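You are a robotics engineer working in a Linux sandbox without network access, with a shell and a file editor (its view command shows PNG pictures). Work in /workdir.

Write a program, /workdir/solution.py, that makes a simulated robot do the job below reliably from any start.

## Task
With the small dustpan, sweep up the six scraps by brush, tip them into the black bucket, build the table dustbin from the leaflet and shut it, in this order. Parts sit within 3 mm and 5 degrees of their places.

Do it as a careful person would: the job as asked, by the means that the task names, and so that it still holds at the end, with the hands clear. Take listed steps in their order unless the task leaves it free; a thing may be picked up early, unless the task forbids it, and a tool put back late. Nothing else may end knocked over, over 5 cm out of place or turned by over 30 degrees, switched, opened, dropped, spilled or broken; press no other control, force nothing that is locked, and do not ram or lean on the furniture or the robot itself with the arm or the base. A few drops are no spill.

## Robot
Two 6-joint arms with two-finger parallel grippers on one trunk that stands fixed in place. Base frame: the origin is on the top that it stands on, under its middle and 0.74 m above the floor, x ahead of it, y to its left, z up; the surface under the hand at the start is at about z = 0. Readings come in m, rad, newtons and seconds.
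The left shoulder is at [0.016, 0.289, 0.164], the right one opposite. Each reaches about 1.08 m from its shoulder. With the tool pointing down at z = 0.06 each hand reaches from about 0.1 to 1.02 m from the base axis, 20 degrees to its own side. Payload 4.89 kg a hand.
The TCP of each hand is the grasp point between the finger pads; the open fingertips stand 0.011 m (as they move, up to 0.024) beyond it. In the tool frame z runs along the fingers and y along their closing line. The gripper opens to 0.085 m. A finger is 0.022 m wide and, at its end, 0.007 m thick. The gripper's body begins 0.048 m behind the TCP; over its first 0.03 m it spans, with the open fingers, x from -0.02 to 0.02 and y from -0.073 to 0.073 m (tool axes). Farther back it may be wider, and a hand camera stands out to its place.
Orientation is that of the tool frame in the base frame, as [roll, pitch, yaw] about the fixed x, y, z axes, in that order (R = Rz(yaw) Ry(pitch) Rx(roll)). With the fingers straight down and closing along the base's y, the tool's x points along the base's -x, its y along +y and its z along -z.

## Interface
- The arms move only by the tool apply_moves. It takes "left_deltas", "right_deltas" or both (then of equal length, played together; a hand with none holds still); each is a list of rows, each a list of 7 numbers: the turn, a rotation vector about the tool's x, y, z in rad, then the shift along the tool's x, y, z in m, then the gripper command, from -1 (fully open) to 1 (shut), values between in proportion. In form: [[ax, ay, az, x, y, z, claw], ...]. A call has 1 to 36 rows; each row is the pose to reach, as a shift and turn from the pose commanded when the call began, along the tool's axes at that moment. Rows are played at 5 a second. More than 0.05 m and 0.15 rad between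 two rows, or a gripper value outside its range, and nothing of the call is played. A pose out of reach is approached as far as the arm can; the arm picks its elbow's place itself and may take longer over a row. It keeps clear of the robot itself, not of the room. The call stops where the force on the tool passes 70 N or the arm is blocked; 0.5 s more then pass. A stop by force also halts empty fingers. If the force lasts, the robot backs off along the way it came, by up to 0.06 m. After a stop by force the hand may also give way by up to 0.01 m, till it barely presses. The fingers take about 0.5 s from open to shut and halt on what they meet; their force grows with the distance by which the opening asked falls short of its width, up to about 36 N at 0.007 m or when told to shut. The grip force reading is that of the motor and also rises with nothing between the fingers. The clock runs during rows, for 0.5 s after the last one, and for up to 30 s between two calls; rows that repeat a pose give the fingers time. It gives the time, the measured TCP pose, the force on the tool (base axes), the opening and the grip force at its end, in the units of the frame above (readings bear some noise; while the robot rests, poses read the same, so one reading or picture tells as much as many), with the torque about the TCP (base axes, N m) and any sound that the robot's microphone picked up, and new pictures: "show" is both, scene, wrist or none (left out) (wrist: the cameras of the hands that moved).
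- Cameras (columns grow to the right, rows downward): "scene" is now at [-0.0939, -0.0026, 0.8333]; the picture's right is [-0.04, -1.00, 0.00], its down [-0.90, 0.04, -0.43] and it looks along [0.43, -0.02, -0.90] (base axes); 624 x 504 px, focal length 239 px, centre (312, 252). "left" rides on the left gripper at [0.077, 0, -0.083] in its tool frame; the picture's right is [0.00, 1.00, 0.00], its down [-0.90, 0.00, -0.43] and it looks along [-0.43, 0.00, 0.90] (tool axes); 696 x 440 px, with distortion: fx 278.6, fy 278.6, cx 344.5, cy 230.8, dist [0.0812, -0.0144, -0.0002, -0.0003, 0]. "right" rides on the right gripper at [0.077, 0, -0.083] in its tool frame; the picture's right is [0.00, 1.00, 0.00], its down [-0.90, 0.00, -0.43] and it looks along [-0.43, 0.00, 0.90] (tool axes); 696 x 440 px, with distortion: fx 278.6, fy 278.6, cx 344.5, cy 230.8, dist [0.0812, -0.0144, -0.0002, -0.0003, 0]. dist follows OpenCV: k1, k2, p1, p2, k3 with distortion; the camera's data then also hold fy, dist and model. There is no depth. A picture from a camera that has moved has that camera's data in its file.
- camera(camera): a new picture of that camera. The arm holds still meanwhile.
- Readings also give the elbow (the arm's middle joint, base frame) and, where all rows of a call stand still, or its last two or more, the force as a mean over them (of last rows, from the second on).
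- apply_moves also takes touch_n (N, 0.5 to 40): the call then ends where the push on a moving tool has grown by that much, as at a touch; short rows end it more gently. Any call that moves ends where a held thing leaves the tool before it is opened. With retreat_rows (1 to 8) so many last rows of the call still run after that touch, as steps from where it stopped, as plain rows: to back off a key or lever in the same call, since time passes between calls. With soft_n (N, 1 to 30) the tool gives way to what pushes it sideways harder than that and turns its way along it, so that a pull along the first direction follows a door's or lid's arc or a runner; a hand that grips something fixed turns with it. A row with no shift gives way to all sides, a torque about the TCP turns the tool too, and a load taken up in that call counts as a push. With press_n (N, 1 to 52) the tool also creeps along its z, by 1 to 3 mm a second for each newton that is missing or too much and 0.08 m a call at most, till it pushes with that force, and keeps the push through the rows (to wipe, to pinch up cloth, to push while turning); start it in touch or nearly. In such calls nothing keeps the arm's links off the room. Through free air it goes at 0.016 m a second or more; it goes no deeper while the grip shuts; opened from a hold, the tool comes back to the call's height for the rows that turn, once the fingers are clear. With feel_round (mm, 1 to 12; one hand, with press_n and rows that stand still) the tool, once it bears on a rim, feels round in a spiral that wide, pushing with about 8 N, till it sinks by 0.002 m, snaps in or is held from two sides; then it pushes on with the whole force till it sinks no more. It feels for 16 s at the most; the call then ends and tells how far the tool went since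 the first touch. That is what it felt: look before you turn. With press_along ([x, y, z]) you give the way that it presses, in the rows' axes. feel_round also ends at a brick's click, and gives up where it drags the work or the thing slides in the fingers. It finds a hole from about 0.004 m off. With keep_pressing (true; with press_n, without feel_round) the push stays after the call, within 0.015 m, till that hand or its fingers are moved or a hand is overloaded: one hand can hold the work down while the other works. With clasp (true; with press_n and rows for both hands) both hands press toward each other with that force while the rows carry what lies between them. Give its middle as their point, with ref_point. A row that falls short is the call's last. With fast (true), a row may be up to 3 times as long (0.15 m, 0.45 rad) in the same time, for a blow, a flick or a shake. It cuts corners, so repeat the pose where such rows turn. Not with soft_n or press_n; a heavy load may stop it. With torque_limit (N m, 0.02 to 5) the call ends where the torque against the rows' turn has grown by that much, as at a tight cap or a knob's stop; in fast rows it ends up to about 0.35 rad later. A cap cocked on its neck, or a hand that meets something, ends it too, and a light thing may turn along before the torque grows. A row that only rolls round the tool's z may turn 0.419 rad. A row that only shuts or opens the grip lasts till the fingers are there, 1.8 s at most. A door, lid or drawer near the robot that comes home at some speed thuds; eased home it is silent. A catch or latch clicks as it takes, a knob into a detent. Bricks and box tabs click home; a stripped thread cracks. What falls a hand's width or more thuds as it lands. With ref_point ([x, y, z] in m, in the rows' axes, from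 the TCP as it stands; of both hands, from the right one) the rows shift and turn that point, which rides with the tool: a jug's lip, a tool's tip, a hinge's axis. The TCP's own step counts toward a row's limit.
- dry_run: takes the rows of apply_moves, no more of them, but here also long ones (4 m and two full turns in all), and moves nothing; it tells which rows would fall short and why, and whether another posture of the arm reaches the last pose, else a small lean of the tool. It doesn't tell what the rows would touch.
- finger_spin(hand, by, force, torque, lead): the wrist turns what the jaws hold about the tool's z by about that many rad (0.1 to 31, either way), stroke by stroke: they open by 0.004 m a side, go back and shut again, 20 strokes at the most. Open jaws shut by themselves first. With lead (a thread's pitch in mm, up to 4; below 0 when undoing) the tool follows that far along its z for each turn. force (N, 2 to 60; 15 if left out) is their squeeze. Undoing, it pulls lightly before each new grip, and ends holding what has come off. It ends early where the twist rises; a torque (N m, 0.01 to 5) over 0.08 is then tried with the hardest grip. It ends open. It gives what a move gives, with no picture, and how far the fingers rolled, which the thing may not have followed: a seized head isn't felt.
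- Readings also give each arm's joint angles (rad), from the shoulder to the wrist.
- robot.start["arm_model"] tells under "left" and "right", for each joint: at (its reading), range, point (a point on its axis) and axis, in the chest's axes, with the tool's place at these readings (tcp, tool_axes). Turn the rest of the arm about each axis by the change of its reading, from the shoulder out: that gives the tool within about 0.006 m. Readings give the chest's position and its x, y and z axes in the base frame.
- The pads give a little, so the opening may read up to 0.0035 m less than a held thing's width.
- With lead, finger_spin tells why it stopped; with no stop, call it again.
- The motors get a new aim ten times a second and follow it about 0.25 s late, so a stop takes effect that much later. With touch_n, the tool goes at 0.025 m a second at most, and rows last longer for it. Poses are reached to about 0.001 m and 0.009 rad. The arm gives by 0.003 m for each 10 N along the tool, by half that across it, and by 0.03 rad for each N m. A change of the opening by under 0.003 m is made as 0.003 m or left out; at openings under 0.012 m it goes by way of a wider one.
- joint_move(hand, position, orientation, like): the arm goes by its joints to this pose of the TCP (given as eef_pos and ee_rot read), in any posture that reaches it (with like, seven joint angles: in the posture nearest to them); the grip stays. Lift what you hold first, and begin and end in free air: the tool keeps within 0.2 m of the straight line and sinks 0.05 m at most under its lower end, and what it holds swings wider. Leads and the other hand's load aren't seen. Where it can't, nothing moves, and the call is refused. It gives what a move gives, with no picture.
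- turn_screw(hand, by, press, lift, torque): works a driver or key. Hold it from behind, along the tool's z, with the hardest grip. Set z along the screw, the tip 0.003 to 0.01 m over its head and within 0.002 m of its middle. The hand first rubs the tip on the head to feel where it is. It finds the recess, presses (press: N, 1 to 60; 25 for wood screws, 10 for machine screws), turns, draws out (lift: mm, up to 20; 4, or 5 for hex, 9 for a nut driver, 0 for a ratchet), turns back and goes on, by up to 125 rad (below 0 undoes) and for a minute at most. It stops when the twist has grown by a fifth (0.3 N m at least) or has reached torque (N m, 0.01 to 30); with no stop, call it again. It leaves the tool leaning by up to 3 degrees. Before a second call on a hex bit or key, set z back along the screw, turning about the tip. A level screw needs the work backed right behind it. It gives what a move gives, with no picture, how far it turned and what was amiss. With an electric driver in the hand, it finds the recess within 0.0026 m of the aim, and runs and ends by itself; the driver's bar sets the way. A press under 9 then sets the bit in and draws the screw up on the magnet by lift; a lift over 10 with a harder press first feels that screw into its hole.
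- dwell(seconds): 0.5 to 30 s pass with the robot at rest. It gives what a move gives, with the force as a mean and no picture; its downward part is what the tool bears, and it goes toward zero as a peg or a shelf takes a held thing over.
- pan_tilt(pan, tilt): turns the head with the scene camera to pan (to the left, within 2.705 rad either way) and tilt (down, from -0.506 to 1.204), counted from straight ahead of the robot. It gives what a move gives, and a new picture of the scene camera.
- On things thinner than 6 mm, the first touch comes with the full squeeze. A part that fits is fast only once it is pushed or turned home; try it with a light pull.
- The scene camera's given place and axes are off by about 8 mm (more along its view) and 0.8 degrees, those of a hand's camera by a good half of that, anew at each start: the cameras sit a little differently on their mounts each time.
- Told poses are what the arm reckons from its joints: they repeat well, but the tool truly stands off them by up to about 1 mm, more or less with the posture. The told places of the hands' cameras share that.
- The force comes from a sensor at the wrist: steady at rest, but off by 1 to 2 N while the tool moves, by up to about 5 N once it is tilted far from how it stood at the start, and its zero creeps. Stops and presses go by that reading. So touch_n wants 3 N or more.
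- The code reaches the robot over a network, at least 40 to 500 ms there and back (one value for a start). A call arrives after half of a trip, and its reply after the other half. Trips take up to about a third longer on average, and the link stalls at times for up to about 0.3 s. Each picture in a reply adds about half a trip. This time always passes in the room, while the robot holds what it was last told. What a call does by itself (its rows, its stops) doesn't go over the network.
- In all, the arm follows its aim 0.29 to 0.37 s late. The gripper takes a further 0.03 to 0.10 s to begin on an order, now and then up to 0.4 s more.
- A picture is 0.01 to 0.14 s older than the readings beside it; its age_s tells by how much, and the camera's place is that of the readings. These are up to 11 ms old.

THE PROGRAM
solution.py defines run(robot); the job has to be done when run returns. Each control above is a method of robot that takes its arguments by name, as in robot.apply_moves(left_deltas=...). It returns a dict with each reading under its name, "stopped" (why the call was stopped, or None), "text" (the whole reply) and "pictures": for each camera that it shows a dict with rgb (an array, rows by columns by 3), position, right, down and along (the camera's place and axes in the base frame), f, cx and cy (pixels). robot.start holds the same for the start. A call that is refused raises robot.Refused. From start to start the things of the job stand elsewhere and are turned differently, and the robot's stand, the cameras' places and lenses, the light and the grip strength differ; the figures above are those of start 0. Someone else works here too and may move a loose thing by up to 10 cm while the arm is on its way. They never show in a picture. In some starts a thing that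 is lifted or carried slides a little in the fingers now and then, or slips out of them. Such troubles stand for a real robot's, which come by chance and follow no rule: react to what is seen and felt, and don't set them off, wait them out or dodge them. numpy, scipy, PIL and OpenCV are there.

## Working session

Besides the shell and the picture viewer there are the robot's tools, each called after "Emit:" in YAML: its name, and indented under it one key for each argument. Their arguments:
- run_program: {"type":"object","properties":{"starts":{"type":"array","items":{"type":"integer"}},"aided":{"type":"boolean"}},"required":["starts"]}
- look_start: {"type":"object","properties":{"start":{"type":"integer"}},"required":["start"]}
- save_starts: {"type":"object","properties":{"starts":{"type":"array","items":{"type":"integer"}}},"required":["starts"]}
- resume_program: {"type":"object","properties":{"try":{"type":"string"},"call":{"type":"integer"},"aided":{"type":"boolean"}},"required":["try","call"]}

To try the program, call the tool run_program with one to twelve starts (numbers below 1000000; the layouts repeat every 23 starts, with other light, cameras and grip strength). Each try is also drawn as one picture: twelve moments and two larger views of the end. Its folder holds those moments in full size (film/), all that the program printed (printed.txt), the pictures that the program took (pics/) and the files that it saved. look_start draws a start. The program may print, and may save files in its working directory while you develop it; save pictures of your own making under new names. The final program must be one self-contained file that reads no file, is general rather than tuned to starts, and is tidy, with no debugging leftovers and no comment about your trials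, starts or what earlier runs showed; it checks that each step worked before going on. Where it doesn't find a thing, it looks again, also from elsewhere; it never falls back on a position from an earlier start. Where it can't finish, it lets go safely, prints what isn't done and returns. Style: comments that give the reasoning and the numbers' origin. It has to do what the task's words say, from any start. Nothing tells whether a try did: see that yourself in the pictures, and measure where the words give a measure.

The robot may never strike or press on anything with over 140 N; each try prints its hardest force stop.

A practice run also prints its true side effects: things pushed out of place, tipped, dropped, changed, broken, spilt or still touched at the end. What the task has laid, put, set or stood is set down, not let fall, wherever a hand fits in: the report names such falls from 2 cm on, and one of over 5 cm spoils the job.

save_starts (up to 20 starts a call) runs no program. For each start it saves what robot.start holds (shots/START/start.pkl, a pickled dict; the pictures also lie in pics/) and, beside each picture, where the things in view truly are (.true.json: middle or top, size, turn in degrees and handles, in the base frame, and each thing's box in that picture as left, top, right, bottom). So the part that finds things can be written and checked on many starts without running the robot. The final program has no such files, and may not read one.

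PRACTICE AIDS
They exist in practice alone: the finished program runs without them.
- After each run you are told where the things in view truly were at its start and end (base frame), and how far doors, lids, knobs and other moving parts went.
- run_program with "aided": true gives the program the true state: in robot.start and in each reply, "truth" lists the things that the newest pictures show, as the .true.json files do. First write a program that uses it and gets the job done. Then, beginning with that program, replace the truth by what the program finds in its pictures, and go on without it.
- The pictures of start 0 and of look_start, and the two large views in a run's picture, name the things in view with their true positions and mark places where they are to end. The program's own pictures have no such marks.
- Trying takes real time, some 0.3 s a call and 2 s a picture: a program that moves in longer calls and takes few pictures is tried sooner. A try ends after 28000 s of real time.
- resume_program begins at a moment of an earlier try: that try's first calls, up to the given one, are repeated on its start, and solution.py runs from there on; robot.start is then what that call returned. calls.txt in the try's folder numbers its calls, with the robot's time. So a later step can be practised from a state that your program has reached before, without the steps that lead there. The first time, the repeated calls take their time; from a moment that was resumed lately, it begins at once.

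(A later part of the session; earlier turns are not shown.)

```bash
cd /workdir; cat src/80_build.py src/90_run.py
```

```text
# ---------------------------------------------------------------------------------------
# Building, in the order of the leaflet. Seats are poses in the plinth's frame, whose -y is
# the bin's front; the heights are those at which the parts come to rest.
# ---------------------------------------------------------------------------------------

FLOOR, LEDGE, SHELL_TOP, COLLAR_FOOT, CLIP_FOOT = 0.012, 0.046, 0.150, 0.140, 0.145
UNCLICKED = 0.001      # how much higher a part rests before it has clicked
COLLAR_TOP = COLLAR_FOOT + 0.03
# A part that is down in its seat is held to 3 mm by the seat's walls (bucket and hoop, once the collar
# is on), and one that is not stands out by 8 mm or more. Pictures tell its place to some 2 mm.
SEAT_PLAY = 0.005
# The spots on which the two hands press for each click. A part clicks only under a straight
# push, and the clips sit outside the bin's foot, so that the other hand must hold it down.
PRESS = {"shell": [[(side * 0.0635, 0, SHELL_TOP + UNCLICKED) for side in (-1, 1)],
                   [(0, side * 0.0535, SHELL_TOP + UNCLICKED) for side in (-1, 1)]],
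         "collar": [[(side * 0.0595, 0, COLLAR_TOP + UNCLICKED) for side in (-1, 1)]],
         "hook": [[(-0.081, 0, CLIP_FOOT + 0.023), (0.0595, 0, COLLAR_TOP)]],
         "comb": [[(0.081, 0, CLIP_FOOT + 0.023), (-0.0595, 0, COLLAR_TOP)]],
         "label": [[(side * 0.003, -0.074, CLIP_FOOT + 0.023), (side * 0.0595, 0.005, COLLAR_TOP)] for side in (-1, 1)]}
PUSHES = (5, 10, 15, 20, 25, 30)      # N a hand; the task gives 6 to 30 N for push fits


def finished_bin(site):
    """The outside of the finished bin, with its lid open, at this pose of the plinth."""
    collar, lid = Thing("collar", COLLAR, site @ shift(z=COLLAR_FOOT)), open_lid()
    lid.move(collar.pose)
    return [Thing("shell", SHELL, site @ shift(z=FLOOR)), collar, lid] + [
        Thing(name, KINDS[name].shape, site @ shift(z=CLIP_FOOT) @ frame) for name, frame in TENONS.items()]


def lid_strokes(site):
    """Tool paths on which the front edge of the shut fingertips leads the lid down, 95 mm from
    its hinge. They begin behind the open lid and end on the shut one."""
    hinge = site @ shift(z=COLLAR_FOOT) @ HINGE
    spots = [apply(turn(x=-angle), (0, -0.095, 0.001)) + (0, 0.011, 0) for angle in np.linspace(108, 0, 19) * DEG]
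    return [np.array([hinge @ shift(*spot) @ turn(y=lean) @ turn(z=side * math.pi / 2) @ DOWN @ shift(z=-tip_reach(0)) for spot in spots])
            for lean in np.array([0, -15, 15]) * DEG for side in (-1, 1)]


class Builder(Sweeper):
    """Builds the bin and shuts it."""

    def __init__(self, robot):
        super().__init__(robot)
        self.clicked = []

    def press_poses(self, name, site, things):
        """Poses in which the shut fingertips of both hands bear on a part's spots, or None. The hands
        lean apart by the same angle, so that their pushes cancel but for the downward part. To keep off
        the lid they may lean a little askew; the table's friction takes the twist of that."""
        best = (np.inf, None)
        for spots, order, lean, skew in itertools.product(PRESS[name], (1, -1), np.array([12, 18, 25]) * DEG, (0, -0.2, 0.2)):
            spots, options = apply(site, spots)[::order], []
            for hand, spot, away in zip(HANDS, spots, spots - spots[::-1]):
                leaning = flat(*spot[:2], math.atan2(away[1], away[0]) + skew, spot[2]) @ turn(y=lean) @ DOWN
                poses = np.array([leaning @ turn(z=roll) @ shift(z=-tip_reach(0)) for roll in np.arange(4) * math.pi / 2])
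                free = np.min([self.slack(hand, poses @ shift(z=-back), 0, things, WORK).min(1) for back in (0.008, 0.04)], 0) > 0
                # Shut, the fingertips are 22 by 14 mm; they bear best with their long side across the lean.
                options.append([(0.3 * (i % 2 == 0) + 0.05 * abs(joints(hand, poses)[0][i, 5]), poses[i], figure(hand, poses[i:i + 1], 0)[0])
                                for i in np.flatnonzero(free)])
            for left, right in itertools.product(*options):
                gap = ball_gaps(left[2], right[2])
                cost = left[0] + right[0] + 2 * lean + 5 * abs(skew) + 20 * max(0.07 - gap, 0)
                if gap > ARMS_APART + 0.003 and cost < best[0]:
                    best = (cost, {"left": left[1], "right": right[1]})
        return best[1]

    def lid_stroke(self, site, things):
        """A hand and its path for shutting the lid, or None."""
        for path, hand in itertools.product(lid_strokes(site), HANDS):
            poses = np.concatenate([[shift(z=0.04) @ path[0]], path[:-1], [shift(z=0.05) @ path[-1]]])
            if self.slack(hand, poses, 0, [thing for thing in things if thing.name != "lid"], WORK).min() > 0:
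                return hand, path
        return None

    def choose_site(self):
        """A pose for the plinth at which both hands can work on the bin, and the loose things that
        lie too near it. Best is the middle of the table, with the bin's front toward the robot."""
        plinth = self.named("plinth")
        outline = np.mgrid[-0.065:0.066:0.01, -0.055:0.056:0.01, 0:1].T.reshape(-1, 3)
        sites = [(-0.8, plinth.pose @ turn(z=flip)) for flip in FLIPS] + [
            (0, flat(x, y, yaw * DEG)) for x in np.arange(0.2, 0.39, 0.02) for y in np.arange(-0.12, 0.13, 0.02) for yaw in (-90, -70, -110)]
        ranked = []
        for cost, site in sites:
            # The parts that go on after the shell must still be within reach beside it.
            near = [thing for thing in self.in_sight(plinth) if thing.room(apply(site, outline)).min()
                    < (0.05 if thing.name in TENONS else 0.008 if thing.name in ("roll", "pod", "lid") else 0.025)]
            near = [thing for thing in near if thing.name != "lid"]
            # The shoulders swing 0.22 m round the arms' columns, at the height of the bin.
            between = all(norm(site[:2, 3] - (SHOULDER * MIRROR[hand])[:2]) > 0.35 for hand in HANDS)
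            if between and all(thing.loose for thing in near):
                cost += 4 * norm(site[:2, 3] - (0.29, 0)) + 0.8 * wrap(yaw_of(site) + math.pi / 2) ** 2
                ranked.append((cost + sum(0.6 + 3 * thing.shape.radius for thing in near), site, near))
        for _, site, near in sorted(ranked, key=lambda entry: entry[0])[:60]:
            fixed = [thing for thing in self.things if not thing.loose and thing.name != "lid"]
            whole = finished_bin(site)
            if self.lid_stroke(site, fixed + whole) and all(
                    self.press_poses(name, site, fixed + (whole[:1] if name == "shell" else whole)) for name in PRESS):
                return site, near
        raise NoWay("there is no place at which both hands can build the bin")

    def lay_plinth(self):
        self.catch_up()
        plinth = self.named("plinth")
        site, near = self.choose_site()
        self.reserved["bin"] = [Thing("site", Shape([Prism(200, 180, 0, 150)]), site)]
        for thing in near:
            self.put_aside(thing)
        if not same_place("plinth", plinth.pose, site, 0.005, 0.1):
            self.bring(plinth, [lowering(site @ turn(z=flip)) for flip in FLIPS])
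        plinth.pose = min((plinth.pose @ turn(z=flip) for flip in FLIPS), key=lambda pose: apart(pose, site)[1])
        plinth.loose = False

    def seat(self, thing, seats, entry, shorts=(0,), guide=None):
        """Puts a part on the bin, at any of its seats, and sees that it lies there. It meets its seat
        at the entry height; where the fingers have no room it is let go one of the shorts above it."""
        plinth = self.named("plinth")

        def tracks():
            return [lowering(plinth.pose @ shift(z=short) @ seat, entry - short, 100 * short) for seat in seats for short in shorts]

        def once(whim):
            self.stand_up(thing)
            if self.named("bucket") in self.toppled:      # it may have spilled the scraps
                self.sweep()
            # A part that slipped out just over its seat may have dropped into it. After the bucket's long fall that won't do.
            for seat in seats if thing.name != "bucket" else ():
                if same_place(thing.name, thing.pose, plinth.pose @ seat, SEAT_PLAY, 5 * DEG) and self.sits(thing, seat):
                    return
            planned = tracks()
            way = self.take(thing, planned, whim)
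            chosen, self.heard = [track is way.track for track in planned].index(True), ""
            self.put(way.hand, tracks()[chosen], plinth, guide and self.named(guide))
            if not self.sits(thing, seats[chosen // len(shorts)], way.hand):
                raise Trouble(f"the {thing.name} does not sit in its place")

        if thing.loose:
            self.heard = ""
            self.persist(once, 6)
            plinth.riders.append(thing)
            thing.loose = False

    def sits(self, thing, seat, hand=None):
        """Whether a part lies in its seat, as seen from three sides; the first may be that
        of the hand which let it go. The same pictures fix the bin's pose anew."""
        plinth, tilt = self.named("plinth"), min(0.004 / thing.shape.radius, 0.15)
        thing.put(plinth.pose @ seat)
        views = [self.look(hand)] if hand else []
        views += self.look_at(thing.middle(), 0.2, 3 - len(views))
        self.missing = [other for other in self.missing if other not in (thing, plinth)]
        if not self.follow_up(plinth, views, ON_TABLE):
            self.lose(plinth)
        fits = []
        for doubt in ((0.002, 0.002, 0, 0, 0, tilt / 2), (0.004, 0.004, 0.004, tilt, tilt, tilt)):
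            thing.put(plinth.pose @ seat)
            fits.append((fit(thing, views, self.in_sight(), doubt)[0], thing.pose.copy()))
        # That it lies askew is believed only if that suits the pictures clearly better.
        share, pose = fits[int(fits[1][0] > fits[0][0] + 0.15)]
        thing.put(pose)
        if share < THERE:
            self.lose(thing)
        if thing in self.missing or not same_place(thing.name, thing.pose, plinth.pose @ seat, SEAT_PLAY, 5 * DEG):
            return False
        if thing.name in PRESS:      # these have no play, so their seat is known better than a picture tells
            thing.put(plinth.pose @ seat)
        return True

    def press(self, name):
        """Presses on a part's spots with both hands, harder step by step, until it clicks."""
        poses = self.press_poses(name, self.named("plinth").pose, self.things)
        if not poses:
            raise NoWay(f"the hands have no room to press the {name}")
        first, second = RANDOM.permutation(HANDS)
        for hand in (first, second):
            self.grip(hand, 0)
            self.travel(hand, poses[hand] @ shift(z=-0.04), then=[poses[hand]], other_stays=hand == second)
        for hand in HANDS:
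            self.feel(hand, poses[hand] @ shift(z=-0.005), force=3)
        try:
            for push in PUSHES:
                self.send({hand: np.tile(np.eye(4), (8, 1, 1)) for hand in HANDS}, press_n=push)
                if "snap" in self.heard:
                    break
        finally:
            # Both let go together, or the one that stayed might tip the bin.
            self.send({hand: np.array([shift(z=-back) for back in (0.004, 0.012, 0.025, 0.045)]) for hand in HANDS})

    def click(self, thing):
        def once(_):
            if "snap" not in self.heard:
                self.press(thing.name)
            if "snap" not in self.heard:
                self.follow_up(self.named("plinth"), self.look_at(thing.middle(), 0.25), ON_TABLE)
                raise Trouble(f"the {thing.name} does not click")
        if thing in self.clicked:
            return
        self.persist(once, 3)
        self.clicked.append(thing)
        thing.move(shift(z=-UNCLICKED))
        if "pop" in self.heard and thing.name != "shell":
            # A joint below has come apart; a push on the collar shuts both that there are.
            self.heard = ""
            self.press("collar")

    def lay_rolls(self):
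        # The right pocket is filled first, with the roll that lies farther right, or with the one that is in it already.
        rolls = sorted((thing for thing in self.things if thing.name == "roll"), key=lambda roll: (roll.loose, roll.middle()[1]))
        places = sorted((-POCKET * MM, POCKET * MM), key=lambda x: apply(self.named("plinth").pose, (x, 0, 0))[1])
        for roll, x in zip(rolls, places):
            self.seat(roll, [flat(x, 0, flip, FLOOR + 0.0125) @ turn(y=rolled) @ shift(z=-0.0125)
                             for flip in FLIPS for rolled in np.array([0, -30, 30]) * DEG], 0.01, (0, 0.004))

    def lay_pod(self):
        self.seat(self.named("pod"), [flat(0, 0, yaw, FLOOR) for yaw in np.arange(0, 360, 30) * DEG], 0.01)

    def fit_shell(self):
        self.seat(self.named("shell"), [flat(0, 0, flip, FLOOR + UNCLICKED) for flip in FLIPS], 0.01)
        self.click(self.named("shell"))

    def hang_bucket(self):
        self.seat(self.named("bucket"), [flat(0, 0, flip, LEDGE) for flip in FLIPS], SHELL_TOP - LEDGE)

    def lay_hoop(self):
        # The inner finger would meet the bucket's rim, 2 mm below the hoop's top, before the hoop is down.
        self.seat(self.named("hoop"), [flat(0, 0, flip, SHELL_TOP) for flip in FLIPS], 0.01, (0.0075, 0.0085), guide="bucket")

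    def fit_collar(self):
        self.seat(self.named("collar"), [shift(z=COLLAR_FOOT + UNCLICKED)], 0.021, guide="hoop")
        self.click(self.named("collar"))

    def fit_clip(self, name):
        self.seat(self.named(name), [shift(z=CLIP_FOOT + UNCLICKED) @ TENONS[name]], 0.015, (0.0015, 0.004))
        self.click(self.named(name))

    def shut_lid(self, whim):
        plinth, lid = self.named("plinth"), self.named("lid")
        if not self.follow_up(plinth, self.look_at(lid.pose[:3, 3], 0.28), ON_TABLE):
            self.find(plinth)
        stroke = self.lid_stroke(plinth.pose, self.things)
        if not stroke:
            raise NoWay("no hand has room to shut the lid")
        hand, path = stroke
        self.grip(hand, 0)
        self.travel(hand, shift(z=0.04) @ path[0], then=path)
        self.feel(hand, path[0])
        self.play(hand, lines(path[:-1], 0.005), touch_n=10)
        self.feel(hand, shift(z=-0.003) @ path[-1], 0.002, 4 + 8 * whim)
        self.glide(hand, shift(z=0.06) @ self.pose(hand))
        # Of all its angles, the lid is taken to stand at the one that suits the pictures best.
        hinge = self.named("collar").pose @ HINGE
        lid.put(hinge)
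        views, fits = self.look_at(lid.middle(), 0.25, 2, (50,)), []
        for angle in np.arange(0, 100, 8) * DEG:
            lid.put(hinge @ turn(x=-angle))
            fits.append((fit(lid, views, self.in_sight(), (0.001, 0.001, 0.001, 0.05, 0, 0), hinge)[0], lid.pose.copy()))
        lid.put(max(fits, key=lambda entry: entry[0])[1])
        if apart(lid.pose, hinge)[1] > 4 * DEG:
            raise Trouble("the lid still stands open")


def steps_of(job):
    return {"find the things": job.survey,
            "sweep the scraps into the bucket": job.sweep,
            "lay the plinth": lambda: job.persist(lambda _: job.lay_plinth()),
            "lay the rolls in": job.lay_rolls,
            "lay the pod in": job.lay_pod,
            "click the shell on": job.fit_shell,
            "hang the bucket in": job.hang_bucket,
            "lay the hoop on": job.lay_hoop,
            "click the collar on": job.fit_collar,
            **{f"click the {name} on": functools.partial(job.fit_clip, name) for name in TENONS},
            "shut the lid": lambda: job.persist(job.shut_lid, 3),
            "put the tools back": job.tidy_up}


def run(robot):
    job = Builder(robot)
    steps = steps_of(job)
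    try:
        for what, step in list(steps.items()):
            job.persist(lambda _: step(), 2)
            del steps[what]
    except Exception as trouble:      # whatever it was, the hands have to let go safely
        print(f"Stopped: {trouble}. Not done: {'; '.join(steps)}.")
    job.stand_clear()
```

```bash
cd /workdir/dev; export OMP_NUM_THREADS=1; cat drops.py; python3 drops.py 2>&1 | tail -60; cat all.sh; cat st.py
```

```text
import sys,glob,re,os
sys.path.insert(0,'/workdir/dev')
from st import *
for d in sorted(glob.glob('/workdir/runs/05[6-8]_start*')+glob.glob('/workdir/runs/062_start*')):
    if not os.path.exists(d+'/log.txt'): continue
    L=open(d+'/log.txt').read().split('\n')
    for i,l in enumerate(L):
        if 'STOPPED' in l and 'left the tool' in l and 'INJECT' not in l:
            c=int(l[1:5]); f=glob.glob(f'{d}/at{c}_*.pkl')
            if not f: continue
            try: j=load(os.path.basename(d),os.path.basename(f[0])[2:-4])
            except Exception as e: print(d,c,e); continue
            j=j[0] if isinstance(j,tuple) else j
            h='left' if 'left hand' in l else 'right'; t=j.load[h]
            if not t: continue
            nxt=next((m for m in L[i:] if f'fallen {t.name}' in m),''); loc=next((m for m in L[i:] if f'locate {t.name}' in m),'')
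            g=lambda m:re.search(r'(\d\.\d+) \((\S+) (\S+) (\S+) y\S+ t(\S+)\)',m)
            a,b=g(loc),g(nxt); r=b if b and a and float(b[1])>float(a[1])+0.08 else a
            o=j.origin[h]; m=t.middle()
            print(os.path.basename(d)[:3],os.path.basename(d)[9:],c,t.name,f'low {t.lowest()*1000:.0f} from {norm(t.pose[:2,3]-o[:2,3])*1000:.0f} to {norm(t.pose[:2,3]-j.goal[h][:2,3])*1000:.0f} goalz {j.goal[h][2,3]*1000:.0f}', r and f'-> s{r[1]} moved {math.hypot(float(r[2])-t.pose[0,3]*1000,float(r[3])-t.pose[1,3]*1000):.0f} z{float(r[4]):.0f} t{float(r[5]):.0f}')
057 12 831 hoop low 169 from 1 to 192 goalz 158 -> s0.59 moved 60 z0 t0
057 16 384 pan low 64 from 70 to 85 goalz 0 -> s0.53 moved 18 z-0 t0
057 16 1293 hoop low 25 from 1 to 204 goalz 158 -> s0.7 moved 1 z0 t0
057 19 1052 label low 84 from 260 to 12 goalz 10 -> s0.63 moved 21 z10 t90
057 21 417 bucket low 175 from 1 to 566 goalz 0 -> s0.74 moved 42 z0 t0
057 21 713 pod low 85 from 95 to 185 goalz 12 -> s0.77 moved 54 z0 t0
057 21 1119 collar low 182 from 348 to 187 goalz 141 -> s0.45 moved 77 z0 t0
057 21 1233 hook low 206 from 515 to 61 goalz 147 -> s0.57 moved 115 z7 t90
057 22 219 brush low 55 from 1 to 195 goalz 4 -> s0.59 moved 1 z-0 t0
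057 22 636 roll low 55 from 55 to 90 goalz 12 -> s0.49 moved 7 z0 t0
058 29 840 collar low 210 from 271 to 201 goalz 141 -> s0.41 moved 266 z34 t6
058 30 130 brush low 54 from 1 to 125 goalz 4 -> s0.54 moved 24 z-0 t0
058 30 1474 comb low 89 from 0 to 341 goalz 148 -> s0.63 moved 31 z7 t90
058 30 1544 comb low 218 from 217 to 146 goalz 148 -> s0.62 moved 143 z5 t42
058 33 504 brush low 192 from 61 to 143 goalz 4 -> s0.39 moved 288 z28 t46
058 35 639 hoop low 107 from 1 to 187 goalz 158 -> s0.61 moved 1 z-0 t0
058 35 707 collar low 196 from 0 to 425 goalz 141 -> s0.45 moved 34 z0 t0
058 35 791 collar low 196 from 2 to 437 goalz 141 -> s0.46 moved 39 z-0 t0
062 37 272 brush low 320 from 127 to 377 goalz 4 -> s0.65 moved 39 z1 t2
062 39 119 pan low 55 from 0 to 155 goalz 0 -> s0.57 moved 2 z-0 t0
062 39 547 pan low 56 from 59 to 129 goalz 0 -> s0.56 moved 12 z-0 t0
062 39 1062 hook low 211 from 226 to 254 goalz 148 -> s0.54 moved 62 z7 t90
062 39 1119 hook low 68 from 366 to 30 goalz 7 -> s0.57 moved 5 z7 t90
062 41 105 pan low 24 from 1 to 107 goalz 0 -> s0.54 moved 4 z0 t0
062 41 1266 label low 55 from 214 to 0 goalz 10 -> s0.7 moved 7 z10 t89
062 41 1361 label low 223 from 190 to 51 goalz 147 -> s0.47 moved 105 z7 t90
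062 41 1614 label low 122 from 0 to 215 goalz 147 -> s0.54 moved 183 z10 t90
062 42 85 plinth low 86 from 466 to 80 goalz 0 -> s0.64 moved 86 z0 t0
062 42 409 brush low 180 from 106 to 222 goalz 4 -> s0.65 moved 14 z0 t2
062 42 676 roll low 47 from 262 to 0 goalz 14 -> s0.67 moved 6 z12 t1
062 42 886 hoop low 25 from 0 to 164 goalz 158 -> s0.67 moved 1 z-0 t0
062 42 1026 hook low 205 from 1 to 254 goalz 148 -> s0.52 moved 53 z10 t44
062 43 560 pan low 25 from 1 to 158 goalz 0 -> s0.66 moved 2 z3 t2
062 43 1012 plinth low 53 from 37 to 0 goalz 0 -> s0.67 moved 11 z0 t0
062 44 86 plinth low 85 from 0 to 480 goalz 0 -> s0.61 moved 1 z-0 t0
062 44 1209 plinth low 143 from 450 to 78 goalz 0 -> s0.2 moved 87 z-0 t0
062 45 645 pod low 86 from 56 to 206 goalz 12 -> s0.61 moved 54 z0 t0
062 46 173 brush low 293 from 174 to 181 goalz 4 -> s0.59 moved 24 z0 t0
062 46 394 bucket low 55 from 1 to 483 goalz 0 -> s0.87 moved 71 z-0 t0
062 46 1038 label low 64 from 266 to 128 goalz 0 -> s0.56 moved 70 z10 t90
062 47 652 pod low 75 from 169 to 127 goalz 0 -> s0.66 moved 26 z0 t4
062 47 1281 collar low 204 from 106 to 398 goalz 141 -> s0.41 moved 84 z-0 t0
062 47 1541 comb low 92 from 141 to 238 goalz 7 -> s0.6 moved 90 z15 t90
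062 47 1584 comb low 60 from 75 to 290 goalz 7 -> s0.59 moved 46 z7 t90
#!/bin/bash
export OMP_NUM_THREADS=1 OPENBLAS_NUM_THREADS=1; cd /workdir/dev; mkdir -p out
echo ${@:-$(seq 0 22)} | tr ' ' '\n' | xargs -P2 -I{} sh -c 'timeout 500 python3 fake.py {} > out/{}.txt 2>&1'
for n in ${@:-$(seq 0 22)}; do uniq out/$n.txt; done | cut -c1-420
# a Builder in the state of a recorded look
from lk import *
import fake
def state(run,pic,snap=None):
    LK=looks(run); d=LK[pic]; v,T=view_of(d); r=fake.Robot(0); j=Builder(r); j.things=T; j.table=j.named('table')
    for t in j.named('plinth').group()*bool(j.named('plinth').riders): t.loose=False
    for h in HANDS:
        p=next((LK[k]['fingers'] for k in sorted(LK,reverse=True) if k<=pic and LK[k]['hand']==h and k==pic),WAITING[h])
        r.r[h+'_eef_pos']=p[:3,3]; r.r[h+'_ee_rot']=Rotation.from_matrix(p[:3,:3]).as_euler('xyz')
    j.reading=r.r; return j,v,d

def load(run,tag):
    import lib
    f=glob.glob(f'/workdir/runs/{run}/at{tag}*.pkl')[0]; d=pickle.load(open(f,'rb'))
    T=[Thing(n,getattr(lib,s) if s else Shape([Prism(200,180,0,150)]),p) for n,s,p,_,_ in d['T']]
    def dec(x):
        if not isinstance(x,tuple): return x
        if x[0]=='@T': return T[x[1]]
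        if x[0]=='@N': return getattr(lib,x[1])(*map(dec,x[2]))
        if x[0]=='@L': return (list if x[1]=='list' else tuple)(map(dec,x[2]))
        return {dec(a):dec(b) for a,b in x[1]}
    for t,(_,_,_,loose,r) in zip(T,d['T']): t.loose=loose; t.riders=dec(r)
    r=fake.Robot(0); j=fake.Job(r,0); vars(j).update(dec(d['job'])); r.r=j.reading; j.true=np.array([t.pose[:3,3] for t in j.scraps()]).reshape(-1,3)
    for h in HANDS: r.width[h]=j.gap(h) if j.load[h] else 0
    return j,d['name'],dec(d['a']),dec(d['k'])
```

```bash
cd /workdir; cat src/62_watcher.py; sed -n 1,113p src/40_shapes.py | sed -n 60,113p
```

```text
# ---------------------------------------------------------------------------------------
# Looking.
# ---------------------------------------------------------------------------------------

# The first pictures: the camera's place, its heading and its lean from straight down (degrees).
# The hands stay above the 0.27 m of the leaflet, and the arms' low shoulders swing little.
SURVEY = {"right": [(0.30, -0.36, 0.42, 0, 10), (0.36, -0.10, 0.40, 0, 45), (0.36, -0.20, 0.42, 80, 20),
                    (0.42, -0.08, 0.42, 160, 15), (0.30, 0.05, 0.40, -80, 20), (0.22, -0.12, 0.36, 0, 5)],
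          "left": [(0.32, 0.24, 0.42, 0, 10), (0.36, 0.10, 0.40, 0, 45), (0.36, 0.20, 0.42, -80, 20),
                   (0.42, 0.12, 0.42, -160, 15), (0.32, 0.14, 0.42, 80, 25), (0.22, 0.08, 0.40, 0, 5)]}
WHOLE_TABLE = ((0.3, 0), (1.1, 1.8), 0.003)
# Shares of a thing's edges met in a picture: a right pose has 0.4 to 0.9, a wrong one up to
# 0.35 after a search, and about 0.1 where the thing is gone.
SURE, FOUND, THERE, GONE = 0.42, 0.35, 0.28, 0.14
ON_TABLE = (0.004, 0.004, 0, 0, 0, 0.07)      # the doubt about a thing that was seen from afar
ON_BIN = (0.001, 0.001, 0, 0, 0, 0.008)       # and about the bin: the arms differ by that much


def camera_pose(picture):
    pose = shift(*picture["position"])
    pose[:3, :3] = Rotation.from_matrix(np.column_stack([picture[axis] for axis in ("right", "down", "along")])).as_matrix()
    return pose


class Watcher(Mover):
    """Finds the things with the hands' cameras, and notices when one is no longer in its place."""

    def __init__(self, robot):
        super().__init__(robot)
        self.mount = {hand: inverse(self.pose(hand)) @ camera_pose(robot.start["pictures"][hand]) for hand in HANDS}
        self.mount_error = {hand: np.eye(4) for hand in HANDS}
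        self.table = None
        self.missing = []      # things that have to be looked for before they are touched
        self.inspected = []    # small things of which it is known which way up they lie
        self.dropped = {}      # things that have left the fingers, each with poses that it may have now

    def lose(self, thing):
        if thing not in self.missing:
            self.missing.append(thing)
        if thing in self.inspected:
            self.inspected.remove(thing)

    def named(self, name):
        return next(thing for thing in self.things if thing.name == name)

    def in_sight(self, *without):
        """The things that may hide others."""
        return self.others(self.table, *without)

    def camera_at(self, hand, x, y, z, heading, lean):
        """The tool pose that puts its camera at a place, leaning from straight down toward the heading."""
        return flat(x, y, heading, z) @ turn(y=-lean) @ DOWN @ turn(z=math.pi / 2) @ inverse(self.mount[hand])

    def look(self, hand):
        picture = self.robot.camera(camera=hand)["pictures"][hand]
        told = camera_pose(picture)
        fingers = Thing("fingers", gripper_shape(self.gap(hand)), told @ inverse(self.mount[hand]))
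        body = np.concatenate([MAST, self.balls(hand)[0, :WRIST_BALLS.start], self.balls(OTHER[hand])[0, :LOAD_BALLS.start]])
        view = View(picture, told @ self.mount_error[hand], fingers, body)
        if not self.load[hand]:
            self.review(view)
        return view

    def review(self, view):
        """Notes the loose things, or the bin, that a picture should show well and does not."""
        for thing in self.others(*self.load.values(), *self.missing):
            if (thing.loose or thing.name == "plinth") and norm(thing.middle() - view.camera[:3, 3]) < 0.4:
                pose = thing.pose.copy()
                share, count = fit(thing, [view], self.in_sight(), ON_TABLE, rounds=1)
                thing.put(pose)
                if share < GONE and count > 0.2 * max(len(part.shape.points) for part in thing.group()):
                    self.lose(thing)

    def follow_up(self, thing, views, doubt, frame=None, least=THERE):
        """Corrects a thing's pose by new pictures. Returns whether they show it near where it was."""
        pose = thing.pose.copy()
        if fit(thing, views, self.in_sight(), doubt, frame)[0] >= least:
            return True
        thing.put(pose)
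        return False

    def look_at(self, point, distance, count=2, leans=(20, 35, 50)):
        """Pictures of a point, taken by the empty hands from sides as different as can be."""
        options = []
        for hand in HANDS:
            if not self.load[hand]:
                sides = list(itertools.product(np.arange(0, 360, 20) * DEG, np.array(leans) * DEG, distance + np.array([0, 0.07, 0.15])))
                rays = np.array([(math.cos(h) * math.sin(t), math.sin(h) * math.sin(t), -math.cos(t)) for h, t, _ in sides])
                eyes = point - np.array(sides)[:, 2:] * rays
                poses = np.array([self.camera_at(hand, *eye, *side[:2]) for eye, side in zip(eyes, sides)])
                for i in np.flatnonzero(self.slack(hand, poses, FULL_GAP, self.others(*self.load.values()), TRANSIT).min(1) > 0):
                    sight = np.array([(*(point + part * (eyes[i] - point)), 0.01) for part in np.linspace(0.3, 1, 6)], "f4")
                    own = np.concatenate([MAST, figure(hand, poses[i:i + 1], FULL_GAP)[0, :WRIST_BALLS.start]])
                    blocked = hidden(sight[:1, :3] * 0.5 + point * 0.5, eyes[i], self.in_sight(*self.load.values()))[0]
                    cost = 4 * sides[i][2] + 0.8 * norm(eyes[i] - SHOULDER * MIRROR[hand]) + 2 * blocked
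                    if not shaded(point[None], eyes[i], own + (0, 0, 0, 0.02))[0]:
                        options.append((cost, hand, poses[i], rays[i], sight))
        views, taken, last = [], [], None
        for _ in range(count + 8):
            if len(views) == count or not options:
                break
            costs = [cost + 0.15 * apart(pose, self.pose(hand))[1] + 0.3 * (last == OTHER[hand])
                     - 1.5 * min([norm(ray - other) for other in taken], default=0) for cost, hand, pose, ray, _ in options]
            _, hand, pose, ray, sight = options.pop(int(np.argmin(costs)))
            try:
                self.travel(hand, pose, sight=sight)
            except Trouble as trouble:
                if any(self.load.values()) and not isinstance(trouble, NoWay):      # the load may have fallen
                    raise
                options = [option for option in options if option[1] != hand or apart(option[2], pose)[0] > 0.1]
                continue
            taken.append(ray)
            self.grip(hand, FULL_GAP)
            views.append(self.look(hand))
            last = hand
        return views

    def scan(self):
        """Pictures that cover the whole table."""
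        spots = apply(self.table.pose, [(x, y, 0) for y in (-0.48, -0.2, 0.1, 0.42) for x in (-0.15, 0.15)])
        return [view for spot in spots for view in self.look_at(spot, 0.38, 1, (10, 25, 40))]

    def survey(self):
        """Calibrates the cameras and finds all things. Until then, the back of the table counts as taken."""
        self.things = [Thing("unseen", Shape([Prism(400, 1600, 0, 270, x=760)]), np.eye(4))]
        for hand in HANDS:
            self.glide(hand, raised(self.pose(hand), 0.34), 1.0)
        for hand in HANDS:
            self.travel(hand, WAITING[hand], other_stays=True)
        views = []
        for hand, places in SURVEY.items():
            own = []
            for x, y, z, heading, lean in places:
                self.travel(hand, self.camera_at(hand, x, y, z, heading * DEG, lean * DEG), other_stays=True)
                own.append(self.look(hand))
            self.travel(hand, WAITING[hand], other_stays=True)
            self.mount_error[hand] = mount_error(own)
            for view in own:
                view.camera = view.camera @ self.mount_error[hand]
            views += own
        self.take_stock(views)
        return views

    def take_stock(self, views):
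        self.table = Thing("table", WALLS)
        chart = Chart(views, self.table, *WHOLE_TABLE)
        leaflet = Thing("leaflet", LEAFLET, chart.places(LEAFLET, np.eye(4), np.arange(-15, 16) * DEG, 1)[0][1])
        # The table's edges are sharp, unlike the shade on the walls behind them. The robot and the leaflet stand on it.
        tables = Chart(views, self.table, *WHOLE_TABLE, faint=0.12).places(TABLE, np.eye(4), np.arange(-6, 6.1, 0.5) * DEG, 30)
        standing = np.array([leaflet.pose[:3, 3], *(SHOULDER * MIRROR[hand] for hand in HANDS)])
        self.table.put(max((pose for _, pose in tables), key=lambda pose: inland(pose, standing).min() > 0.045))
        self.things = [self.table, leaflet]
        for name, kind in KINDS.items():
            for _ in range(2 if name == "roll" else 1):
                thing = Thing(name, kind.shape, shift(z=-1))
                if name == "collar":
                    thing.riders.append(open_lid())
                    thing.riders[0].move(thing.pose)
                if locate(thing, chart, self.in_sight()) < SURE:
                    self.missing.append(thing)
                self.things += thing.group()
        self.inspected = [self.named("pod")]      # it stands on its foot, unless something happens to it

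    def search(self, thing, views, *area):
        """Puts a thing where it suits the views of an area best, and returns the share of its edges met.
        That it does not rest plainly on the table is believed only if that suits them clearly better."""
        if not views:
            return 0.0
        others = self.in_sight(thing)
        chart = Chart([view.besides(others) for view in views], self.table, *area)
        share, pose = locate(thing, chart, others), thing.pose.copy()
        if thing.loose and (thing in self.dropped or share < SURE):
            if (fallen := locate_fallen(thing, chart, others, self.dropped.get(thing, []))) > share + 0.08:
                return fallen
            thing.put(pose)
        return share

    def find(self, thing):
        """Looks for a thing round its last known place and, failing that, all over the table."""
        best, pose = 0.0, thing.pose.copy()
        for wide, least in ((False, SURE), (True, FOUND), (True, THERE)):
            if wide:
                self.search(thing, self.scan(), *WHOLE_TABLE)
            spot = thing.middle() * (1, 1, 0.6)
            share = self.search(thing, self.look_at(spot, 0.32, 4, (15, 30, 45)), spot[:2], 0.5, 0.003)
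            if share > best + 0.04 * wide:      # a wide search has more chances to fit something else
                best, pose = share, thing.pose.copy()
            thing.put(pose)
            if best >= least:
                self.missing = [other for other in self.missing if other is not thing]
                return
        raise Trouble(f"the {thing.name} is nowhere to be seen")

    def inspect(self, thing):
        """Which way up a clip or the pod lies shows only from near by and from several sides."""
        pose, views = thing.pose.copy(), self.look_at(thing.middle(), 0.17, 3, (35, 50))
        if self.search(thing, views, thing.middle()[:2], 0.16, 0.002) < THERE:
            thing.put(pose)
            self.lose(thing)
            raise Trouble(f"the {thing.name} is not where it was")
        if thing.name == "pod":
            thing.put(max(thing.pose.copy(), thing.pose @ shift(*2 * POD.middle) @ DOWN, key=lambda pose: vented(pose, views)))
        self.inspected.append(thing)

    def catch_up(self):
        """Finds again whatever has gone from its place."""
        for thing in list(self.missing):
            self.find(thing)


        rows = np.concatenate(rows).reshape(-1, 4, 3) @ self.frame[:3, :3].T
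        rows[:, ::2] += self.frame[:3, 3]
        return rows


def spread(length, step):
    """Even fractions along a length, about a step apart."""
    count = round(length / step)
    return (np.arange(count) + 0.5) / max(count, 1)


class Shape:
    """A union of prisms. Strokes are further edges, as lists of corner points in mm."""

    def __init__(self, prisms, strokes=(), step=0.004):
        solids = [prism for prism in prisms if prism.role != "recess"]
        into = inverse(np.array([prism.frame for prism in solids]))
        self.axes = into[:, :3, :3].transpose(2, 1, 0).reshape(3, -1).astype("f4")
        self.origins = into[:, :3, 3].T.astype("f4")
        self.half = np.array([prism.half for prism in solids], "f4").T
        self.corner = np.array([prism.corner for prism in solids], "f4")
        self.wall = np.array([prism.wall or 9.0 for prism in solids], "f4")
        self.slope = np.array([prism.taper / prism.half[2] / 2 for prism in solids], "f4")
        self.footprints = [prism.skin(min(2 * step, 0.012)) for prism in solids]
        rows = [prism.edges(step) for prism in prisms if prism.role != "plain"]
        for stroke in strokes:
            for a, b in itertools.pairwise(np.array(stroke, float) * MM):
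                rows += [[(a + t * (b - a), (b - a) / norm(b - a), UP, 0 * UP)] for t in spread(norm(b - a), step)]
        rows = np.concatenate(rows) if rows else np.zeros((0, 4, 3))
        self.points, self.tangents, _, self.normals = rows[self.distance(rows[:, 2]) > 0].transpose(1, 0, 2)
        self.skin = np.concatenate(self.footprints)
        both = np.concatenate([self.skin, self.points])
        self.low, self.high = both.min(0), both.max(0)
        self.middle = (self.low + self.high) / 2
        self.radius = norm(both - self.middle).max() + 0.003

    def distance(self, points):
        """Signed distance of points, given in the shape's frame."""
        local = (points.astype("f4") @ self.axes).reshape(len(points), 3, len(self.wall)) + self.origins
        x, y, z = (np.abs(local) - self.half).transpose(1, 0, 2)
        inset = self.slope * np.clip(self.half[2] - local[:, 2], 0, 2 * self.half[2])
        across = outside(x + self.corner, y + self.corner) - self.corner + inset
        return outside(np.maximum(across, -self.wall - across), z).min(1)


def outside(a, b):
    """Signed distance from the corner a <= 0, b <= 0."""
    return np.sqrt(np.maximum(a, 0) ** 2 + np.maximum(b, 0) ** 2) + np.minimum(np.maximum(a, b), 0)


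def mirrored(stroke):
    return [stroke, [(-x, y, z) for x, y, z in stroke]]
```

```bash
cd /workdir/dev; cat fake.py; cat ../src/30_rig.py
```

```text
import os,sys,pickle,time,traceback,types
sys.path.insert(0,'/workdir/dev')
import lib
from lib import *
from sv import world
from why import why
class Refused(Exception): pass
class Robot:
    Refused=Refused
    def __init__(s,n):
        s.start=pickle.load(open(f'/workdir/shots/{n}/start.pkl','rb')); s.r={k:v for k,v in s.start.items() if k!='pictures'}; s.width={h:0 for h in HANDS}; s.calls=0; s.rows=0
    def dry_run(s,**o): return dict(text='')
    def apply_moves(s,**o):
        s.calls+=1; r=dict(s.r,stopped=None,heard='snap' if o.get('press_n',0)>=10 else None)
        for h in HANDS:
            R=o.get(h+'_deltas')
            if not R: continue
            assert 1<=len(R)<=36; R=np.array(R); s.rows+=len(R)
            P=np.array([nudge(np.r_[x[3:6],x[:3]]) for x in R]); Q=np.concatenate([[np.eye(4)],P]); D=inverse(Q[:-1])@Q[1:]
            if norm(D[:,:3,3]).max()>0.05 or norm(rotvec(D)).max()>0.15: raise Refused('row too long')
            p=shift(*r[h+'_eef_pos']); p[:3,:3]=Rotation.from_euler('xyz',r[h+'_ee_rot']).as_matrix(); s.path=(h,p@Q); p=p@P[-1]
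            r[h+'_eef_pos']=p[:3,3]; r[h+'_ee_rot']=Rotation.from_matrix(p[:3,:3]).as_euler('xyz'); r[h+'_finger_gap']=max((1-R[-1,6])/2*FULL_GAP,s.width[h])
        s.r=r; return r
class Job(Builder):
    def __init__(s,robot,n): super().__init__(robot); s.n=n; s.pics=0; s.picks=[]; s.true=np.array(pickle.load(open(f'/workdir/dev/cal/s{n}.pkl','rb'))); s.strokes=0
    def look(s,hand): s.pics+=1; return types.SimpleNamespace(fingers=[Thing('f',None,s.pose(hand))],camera=np.eye(4))
    def take_stock(s,chart):
        s.things=world(s.n); s.table=s.named('table'); s.named('collar').riders=[s.named('lid')]
        if s.n==4: s.named('pan').put(flat(0.135,-0.635,165*DEG+math.pi)@shift(0,-0.0855))
    def follow_up(s,*a,**k): return True
    def inspect(s,t): s.look_at(t.middle(),0.17,3,(35,50)); s.inspected.append(t)
    def find(s,t): s.missing.remove(t)
    def litter(s,*a): return list(s.true)
    def pan_is_empty(s): return True
    def close_on(s,t,w):
        s.robot.width[w.hand]=0; g=s.grip
        def grip(h,gap):
            if gap==0: s.robot.width[h]=w.grasp.width
            return g(h,gap)
        s.grip=grip
        try: super().close_on(t,w)
        finally: del s.grip
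        s.picks.append(f'{t.name}:{w.hand[0]}{round(lean_of(s.pose(w.hand))/DEG)}/{round(lean_of(w.track.poses[-1]@w.grasp.pose)/DEG)}')
    def stage(s,thing,tracks,starts,ends,*a):
        r=super().stage(thing,tracks,starts,ends,*a)
        if os.environ.get('DBG'): print('  stage',thing.name,thing.middle().round(2),{h:(len(starts[h]),len(ends[h])) for h in HANDS},'->',[(round(float(t.cost),1),t.poses[-1][:2,3].round(2).tolist()) for t in r])
        return r
    def blockers(s,thing,test):
        r=super().blockers(thing,test)
        if os.environ.get('DBG'): print('  blockers',thing.name,[t.name for t in r])
        return r
    def feel(s,hand,goal,*a,**k):
        f=sys._getframe(2)
        if f.f_code.co_name=='put' and np.allclose(goal,f.f_locals['tools'][-2]): super().feel(hand,shift(z=0.004)@goal,*a,**k); return True
        return super().feel(hand,goal,*a,**k)
    def let_go(s,h,g): s.robot.width[h]=0; super().let_go(h,g)
    def send(s,steps,**o):
        st=super().send(steps,**o); h,P=s.robot.path
        if len(steps)==1 and apart(P[0],P[-1])[0]>0.001:
            Q=lines(P,0.015); ts=[t for t in s.others(s.load[h]) if t.name!='scrap']; f=sys._getframe(1); fs=[]
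            while f: fs.append(f.f_code.co_name); f=f.f_back
            if 'run_legs' in fs:
                S=s.slack(h,Q,s.gap(h),ts,0,s.load_points(h),s.balls(OTHER[h])[0])
                if S[:,:-9].min()<-0.006 or S[:,-9:].min()<-0.012: print('  HIT',h,fs[3:7],why(s,h,Q,s.gap(h),ts,0,s.load_points(h),s.balls(OTHER[h])[0])[:150])
        if s.load[h] and s.load[h].name=='brush' and len(s.true):
            B=P@s.hold[h]
            if B[:,2,3].max()<0.008 and apart(B[0],B[-1])[0]>0.02:
                B=lines(B,0.003); sg=np.sign((B[-1,:3,3]-B[0,:3,3])@B[len(B)//2,:3,1]); s.strokes+=1
                rows=np.array([(b[0,3],b[1,3],yaw_of(b)+(sg<0)*math.pi) for b in B])
                s.true=np.c_[brushed(s.true[None,:,:2],rows[None])[0],np.zeros(len(s.true))]
                L=apply(inverse(s.named('pan').pose),s.true); s.true=s.true[~((L[:,1]>0.01)&(np.abs(L[:,0])<0.055))]
        return st
import os
_steps=lib.steps_of
def steps_of(job):
    S=list(_steps(job).items()); part=os.environ.get('PART','')
    return dict(S[:2] if part=='s' else S[:1]+[('x',lambda:setattr(job,'things',job.others(*job.scraps())))]+S[2:] if part=='b' else S)
lib.steps_of=steps_of
_p=print
lib.print=lambda t:_p(t.split(' Not done')[0])
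lib.traced=lambda *a:([],[])
lib.mount_error=lambda v:np.eye(4); lib.Chart=lambda *a,**k:None
lib.fit=lambda t,*a,**k:(1-abs(tilt_of(t.pose))*(t.name=='lid'),100)
if __name__=='__main__':
  for n in map(int,sys.argv[1:]):
    t0=time.time(); r=Robot(n); J=[]; lib.Builder=lambda robot:(J.append(Job(robot,n)),J[0])[1]
    print(f'--- {n}',flush=True)
    try: lib.run(r)
    except Exception: traceback.print_exc(limit=-3,file=sys.stdout)
    j=J[0]; pickle.dump([(t.name,t.pose) for t in j.things],open(f'/workdir/dev/out/e{n}.pkl','wb')); p=j.named('plinth').pose
    print(f'{time.time()-t0:.0f}s calls {r.calls} rows {r.rows} pics {j.pics} strokes {j.strokes} site {p[0,3]:.2f} {p[1,3]:.2f} {yaw_of(p)/DEG:.0f}',*j.picks,flush=True)
# ---------------------------------------------------------------------------------------
# Driving the robot.
# ---------------------------------------------------------------------------------------

class Rig:
    """Moves the hands to poses in the base frame. Rows count from the pose commanded last,
    which is not told; the measured pose stands in for it, so that errors do not add up."""

    def __init__(self, robot):
        self.robot, self.reading = robot, robot.start
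        self.claw = {hand: -1.0 for hand in HANDS}
        self.load = {hand: None for hand in HANDS}      # the thing that a hand holds
        self.hold = {hand: None for hand in HANDS}      # its pose in the tool frame
        self.heard = ""

    def pose(self, hand):
        pose = shift(*self.reading[hand + "_eef_pos"])
        pose[:3, :3] = Rotation.from_euler("xyz", self.reading[hand + "_ee_rot"]).as_matrix()
        return pose

    def gap(self, hand):
        return min(max(self.reading[hand + "_finger_gap"], 0.0), FULL_GAP)

    def rows(self, hand, steps):
        return np.column_stack([rotvec(steps), steps[:, :3, 3], np.full(len(steps), self.claw[hand])])

    def refused(self, hand, path):
        """The first pose of a path at which the robot would stop, to keep clear of itself; or None."""
        poses = path[np.unique(np.linspace(0, len(path) - 1, 36).round().astype(int))]
        rows = self.rows(hand, inverse(self.pose(hand)) @ poses)
        # A dry run takes turns as they are written, so they must count on beyond half a turn.
        for before, row in itertools.pairwise(rows):
            if norm(row[:3] - before[:3]) > math.pi:
                row[:3] *= 1 - 2 * math.pi / norm(row[:3])
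        rows = rows[:np.append(norm(rows[:, :3]) > 4.5, True).argmax()]      # toward a full turn the axis is lost
        try:
            found = re.search(r"row (\d+): the arm would meet", self.robot.dry_run(**{hand + "_deltas": rows.tolist()})["text"])
        except self.robot.Refused:      # too long a path to be judged
            return None
        return poses[int(found[1]) - 1] if found else None

    def send(self, steps, **options):
        """One call, with the steps that each hand is to make. Returns why it stopped, or None."""
        options.update({hand + "_deltas": self.rows(hand, poses).tolist() for hand, poses in steps.items()})
        try:
            self.reading = self.robot.apply_moves(**options)
        except self.robot.Refused as refusal:
            raise Trouble(f"a move was refused: {refusal}") from refusal
        self.heard += " " + (self.reading.get("heard") or "")
        for hand, thing in self.load.items():
            if thing:
                thing.put(self.pose(hand) @ self.hold[hand])
        return self.reading["stopped"]

    def play(self, hand, poses, **options):
        """Plays one row a pose. Returns whether that ended at a touch which was felt for."""
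        start = self.pose(hand)
        for first in range(0, len(poses), 36):
            rows = np.array(poses[first:first + 36])
            stopped = self.send({hand: inverse(start) @ rows}, **options)
            if stopped and "as much as was asked" in stopped:
                return True
            if stopped:
                raise Trouble(f"the {hand} hand {stopped}")
            # Poses are reached to 0.009 rad, which skews the far end of a long call by some mm.
            distance, angle = apart(self.pose(hand), rows[-1])
            if distance > 0.012 or angle > 0.05:
                raise Trouble(f"the {hand} hand fell {distance:.3f} m and {angle:.2f} rad short")
            start = rows[-1]
        return False

    def follow(self, hand, path, pace=1.0):
        """Runs along a path at this share of the top speed (a row may be 0.05 m and 0.15 rad),
        with a soft start and stop. The last pose is repeated, since the arm lags by 0.37 s."""
        path = np.concatenate([self.pose(hand)[None], path])
        steps = inverse(path[:-1]) @ path[1:]
        cost = np.maximum(norm(steps[:, :3, 3]) / 0.047, norm(rotvec(steps)) / 0.14) / pace
        clock = np.concatenate([[0], np.cumsum(cost + 1e-9)])
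        count = math.ceil(clock[-1]) + (2 if clock[-1] > 1.5 else 0)
        speed = np.minimum(1, np.minimum(np.arange(1, count + 1), np.arange(count, 0, -1)) / 2.5)
        rows = []
        for at in np.cumsum(speed) / speed.sum() * clock[-1]:
            i = min(np.searchsorted(clock, at, side="right") - 1, len(steps) - 1)
            part = (at - clock[i]) / (clock[i + 1] - clock[i])
            rows.append(path[i] @ nudge(part * np.concatenate([steps[i, :3, 3], rotvec(steps[i])])))
        self.play(hand, rows + rows[-1:])

    def glide(self, hand, goal, pace=0.4):
        self.follow(hand, line(self.pose(hand), goal), pace)

    def feel(self, hand, goal, step=0.004, force=4.0):
        """Goes straight toward a pose and tells whether it touched something on the way. A stop
        comes 0.25 s late, so the last 5 mm, where a touch is likeliest, go in rows of 1 mm."""
        start = self.pose(hand)
        way = goal[:3, 3] - start[:3, 3]
        near = shift(*-way * min(0.005 / (norm(way) + 1e-9), 1)) @ goal
        return self.play(hand, np.concatenate([line(start, near, step), line(near, goal, MM)]), touch_n=force)

    def grip(self, hand, gap):
        """Asks for this opening, 0 being the hardest grip, and returns the one reached."""
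        claw = float(np.clip(1 - 2 * gap / FULL_GAP, -1, 1))
        if claw != self.claw[hand]:
            self.claw[hand] = claw
            self.send({hand: np.tile(np.eye(4), (3, 1, 1))})
        return self.gap(hand)
```

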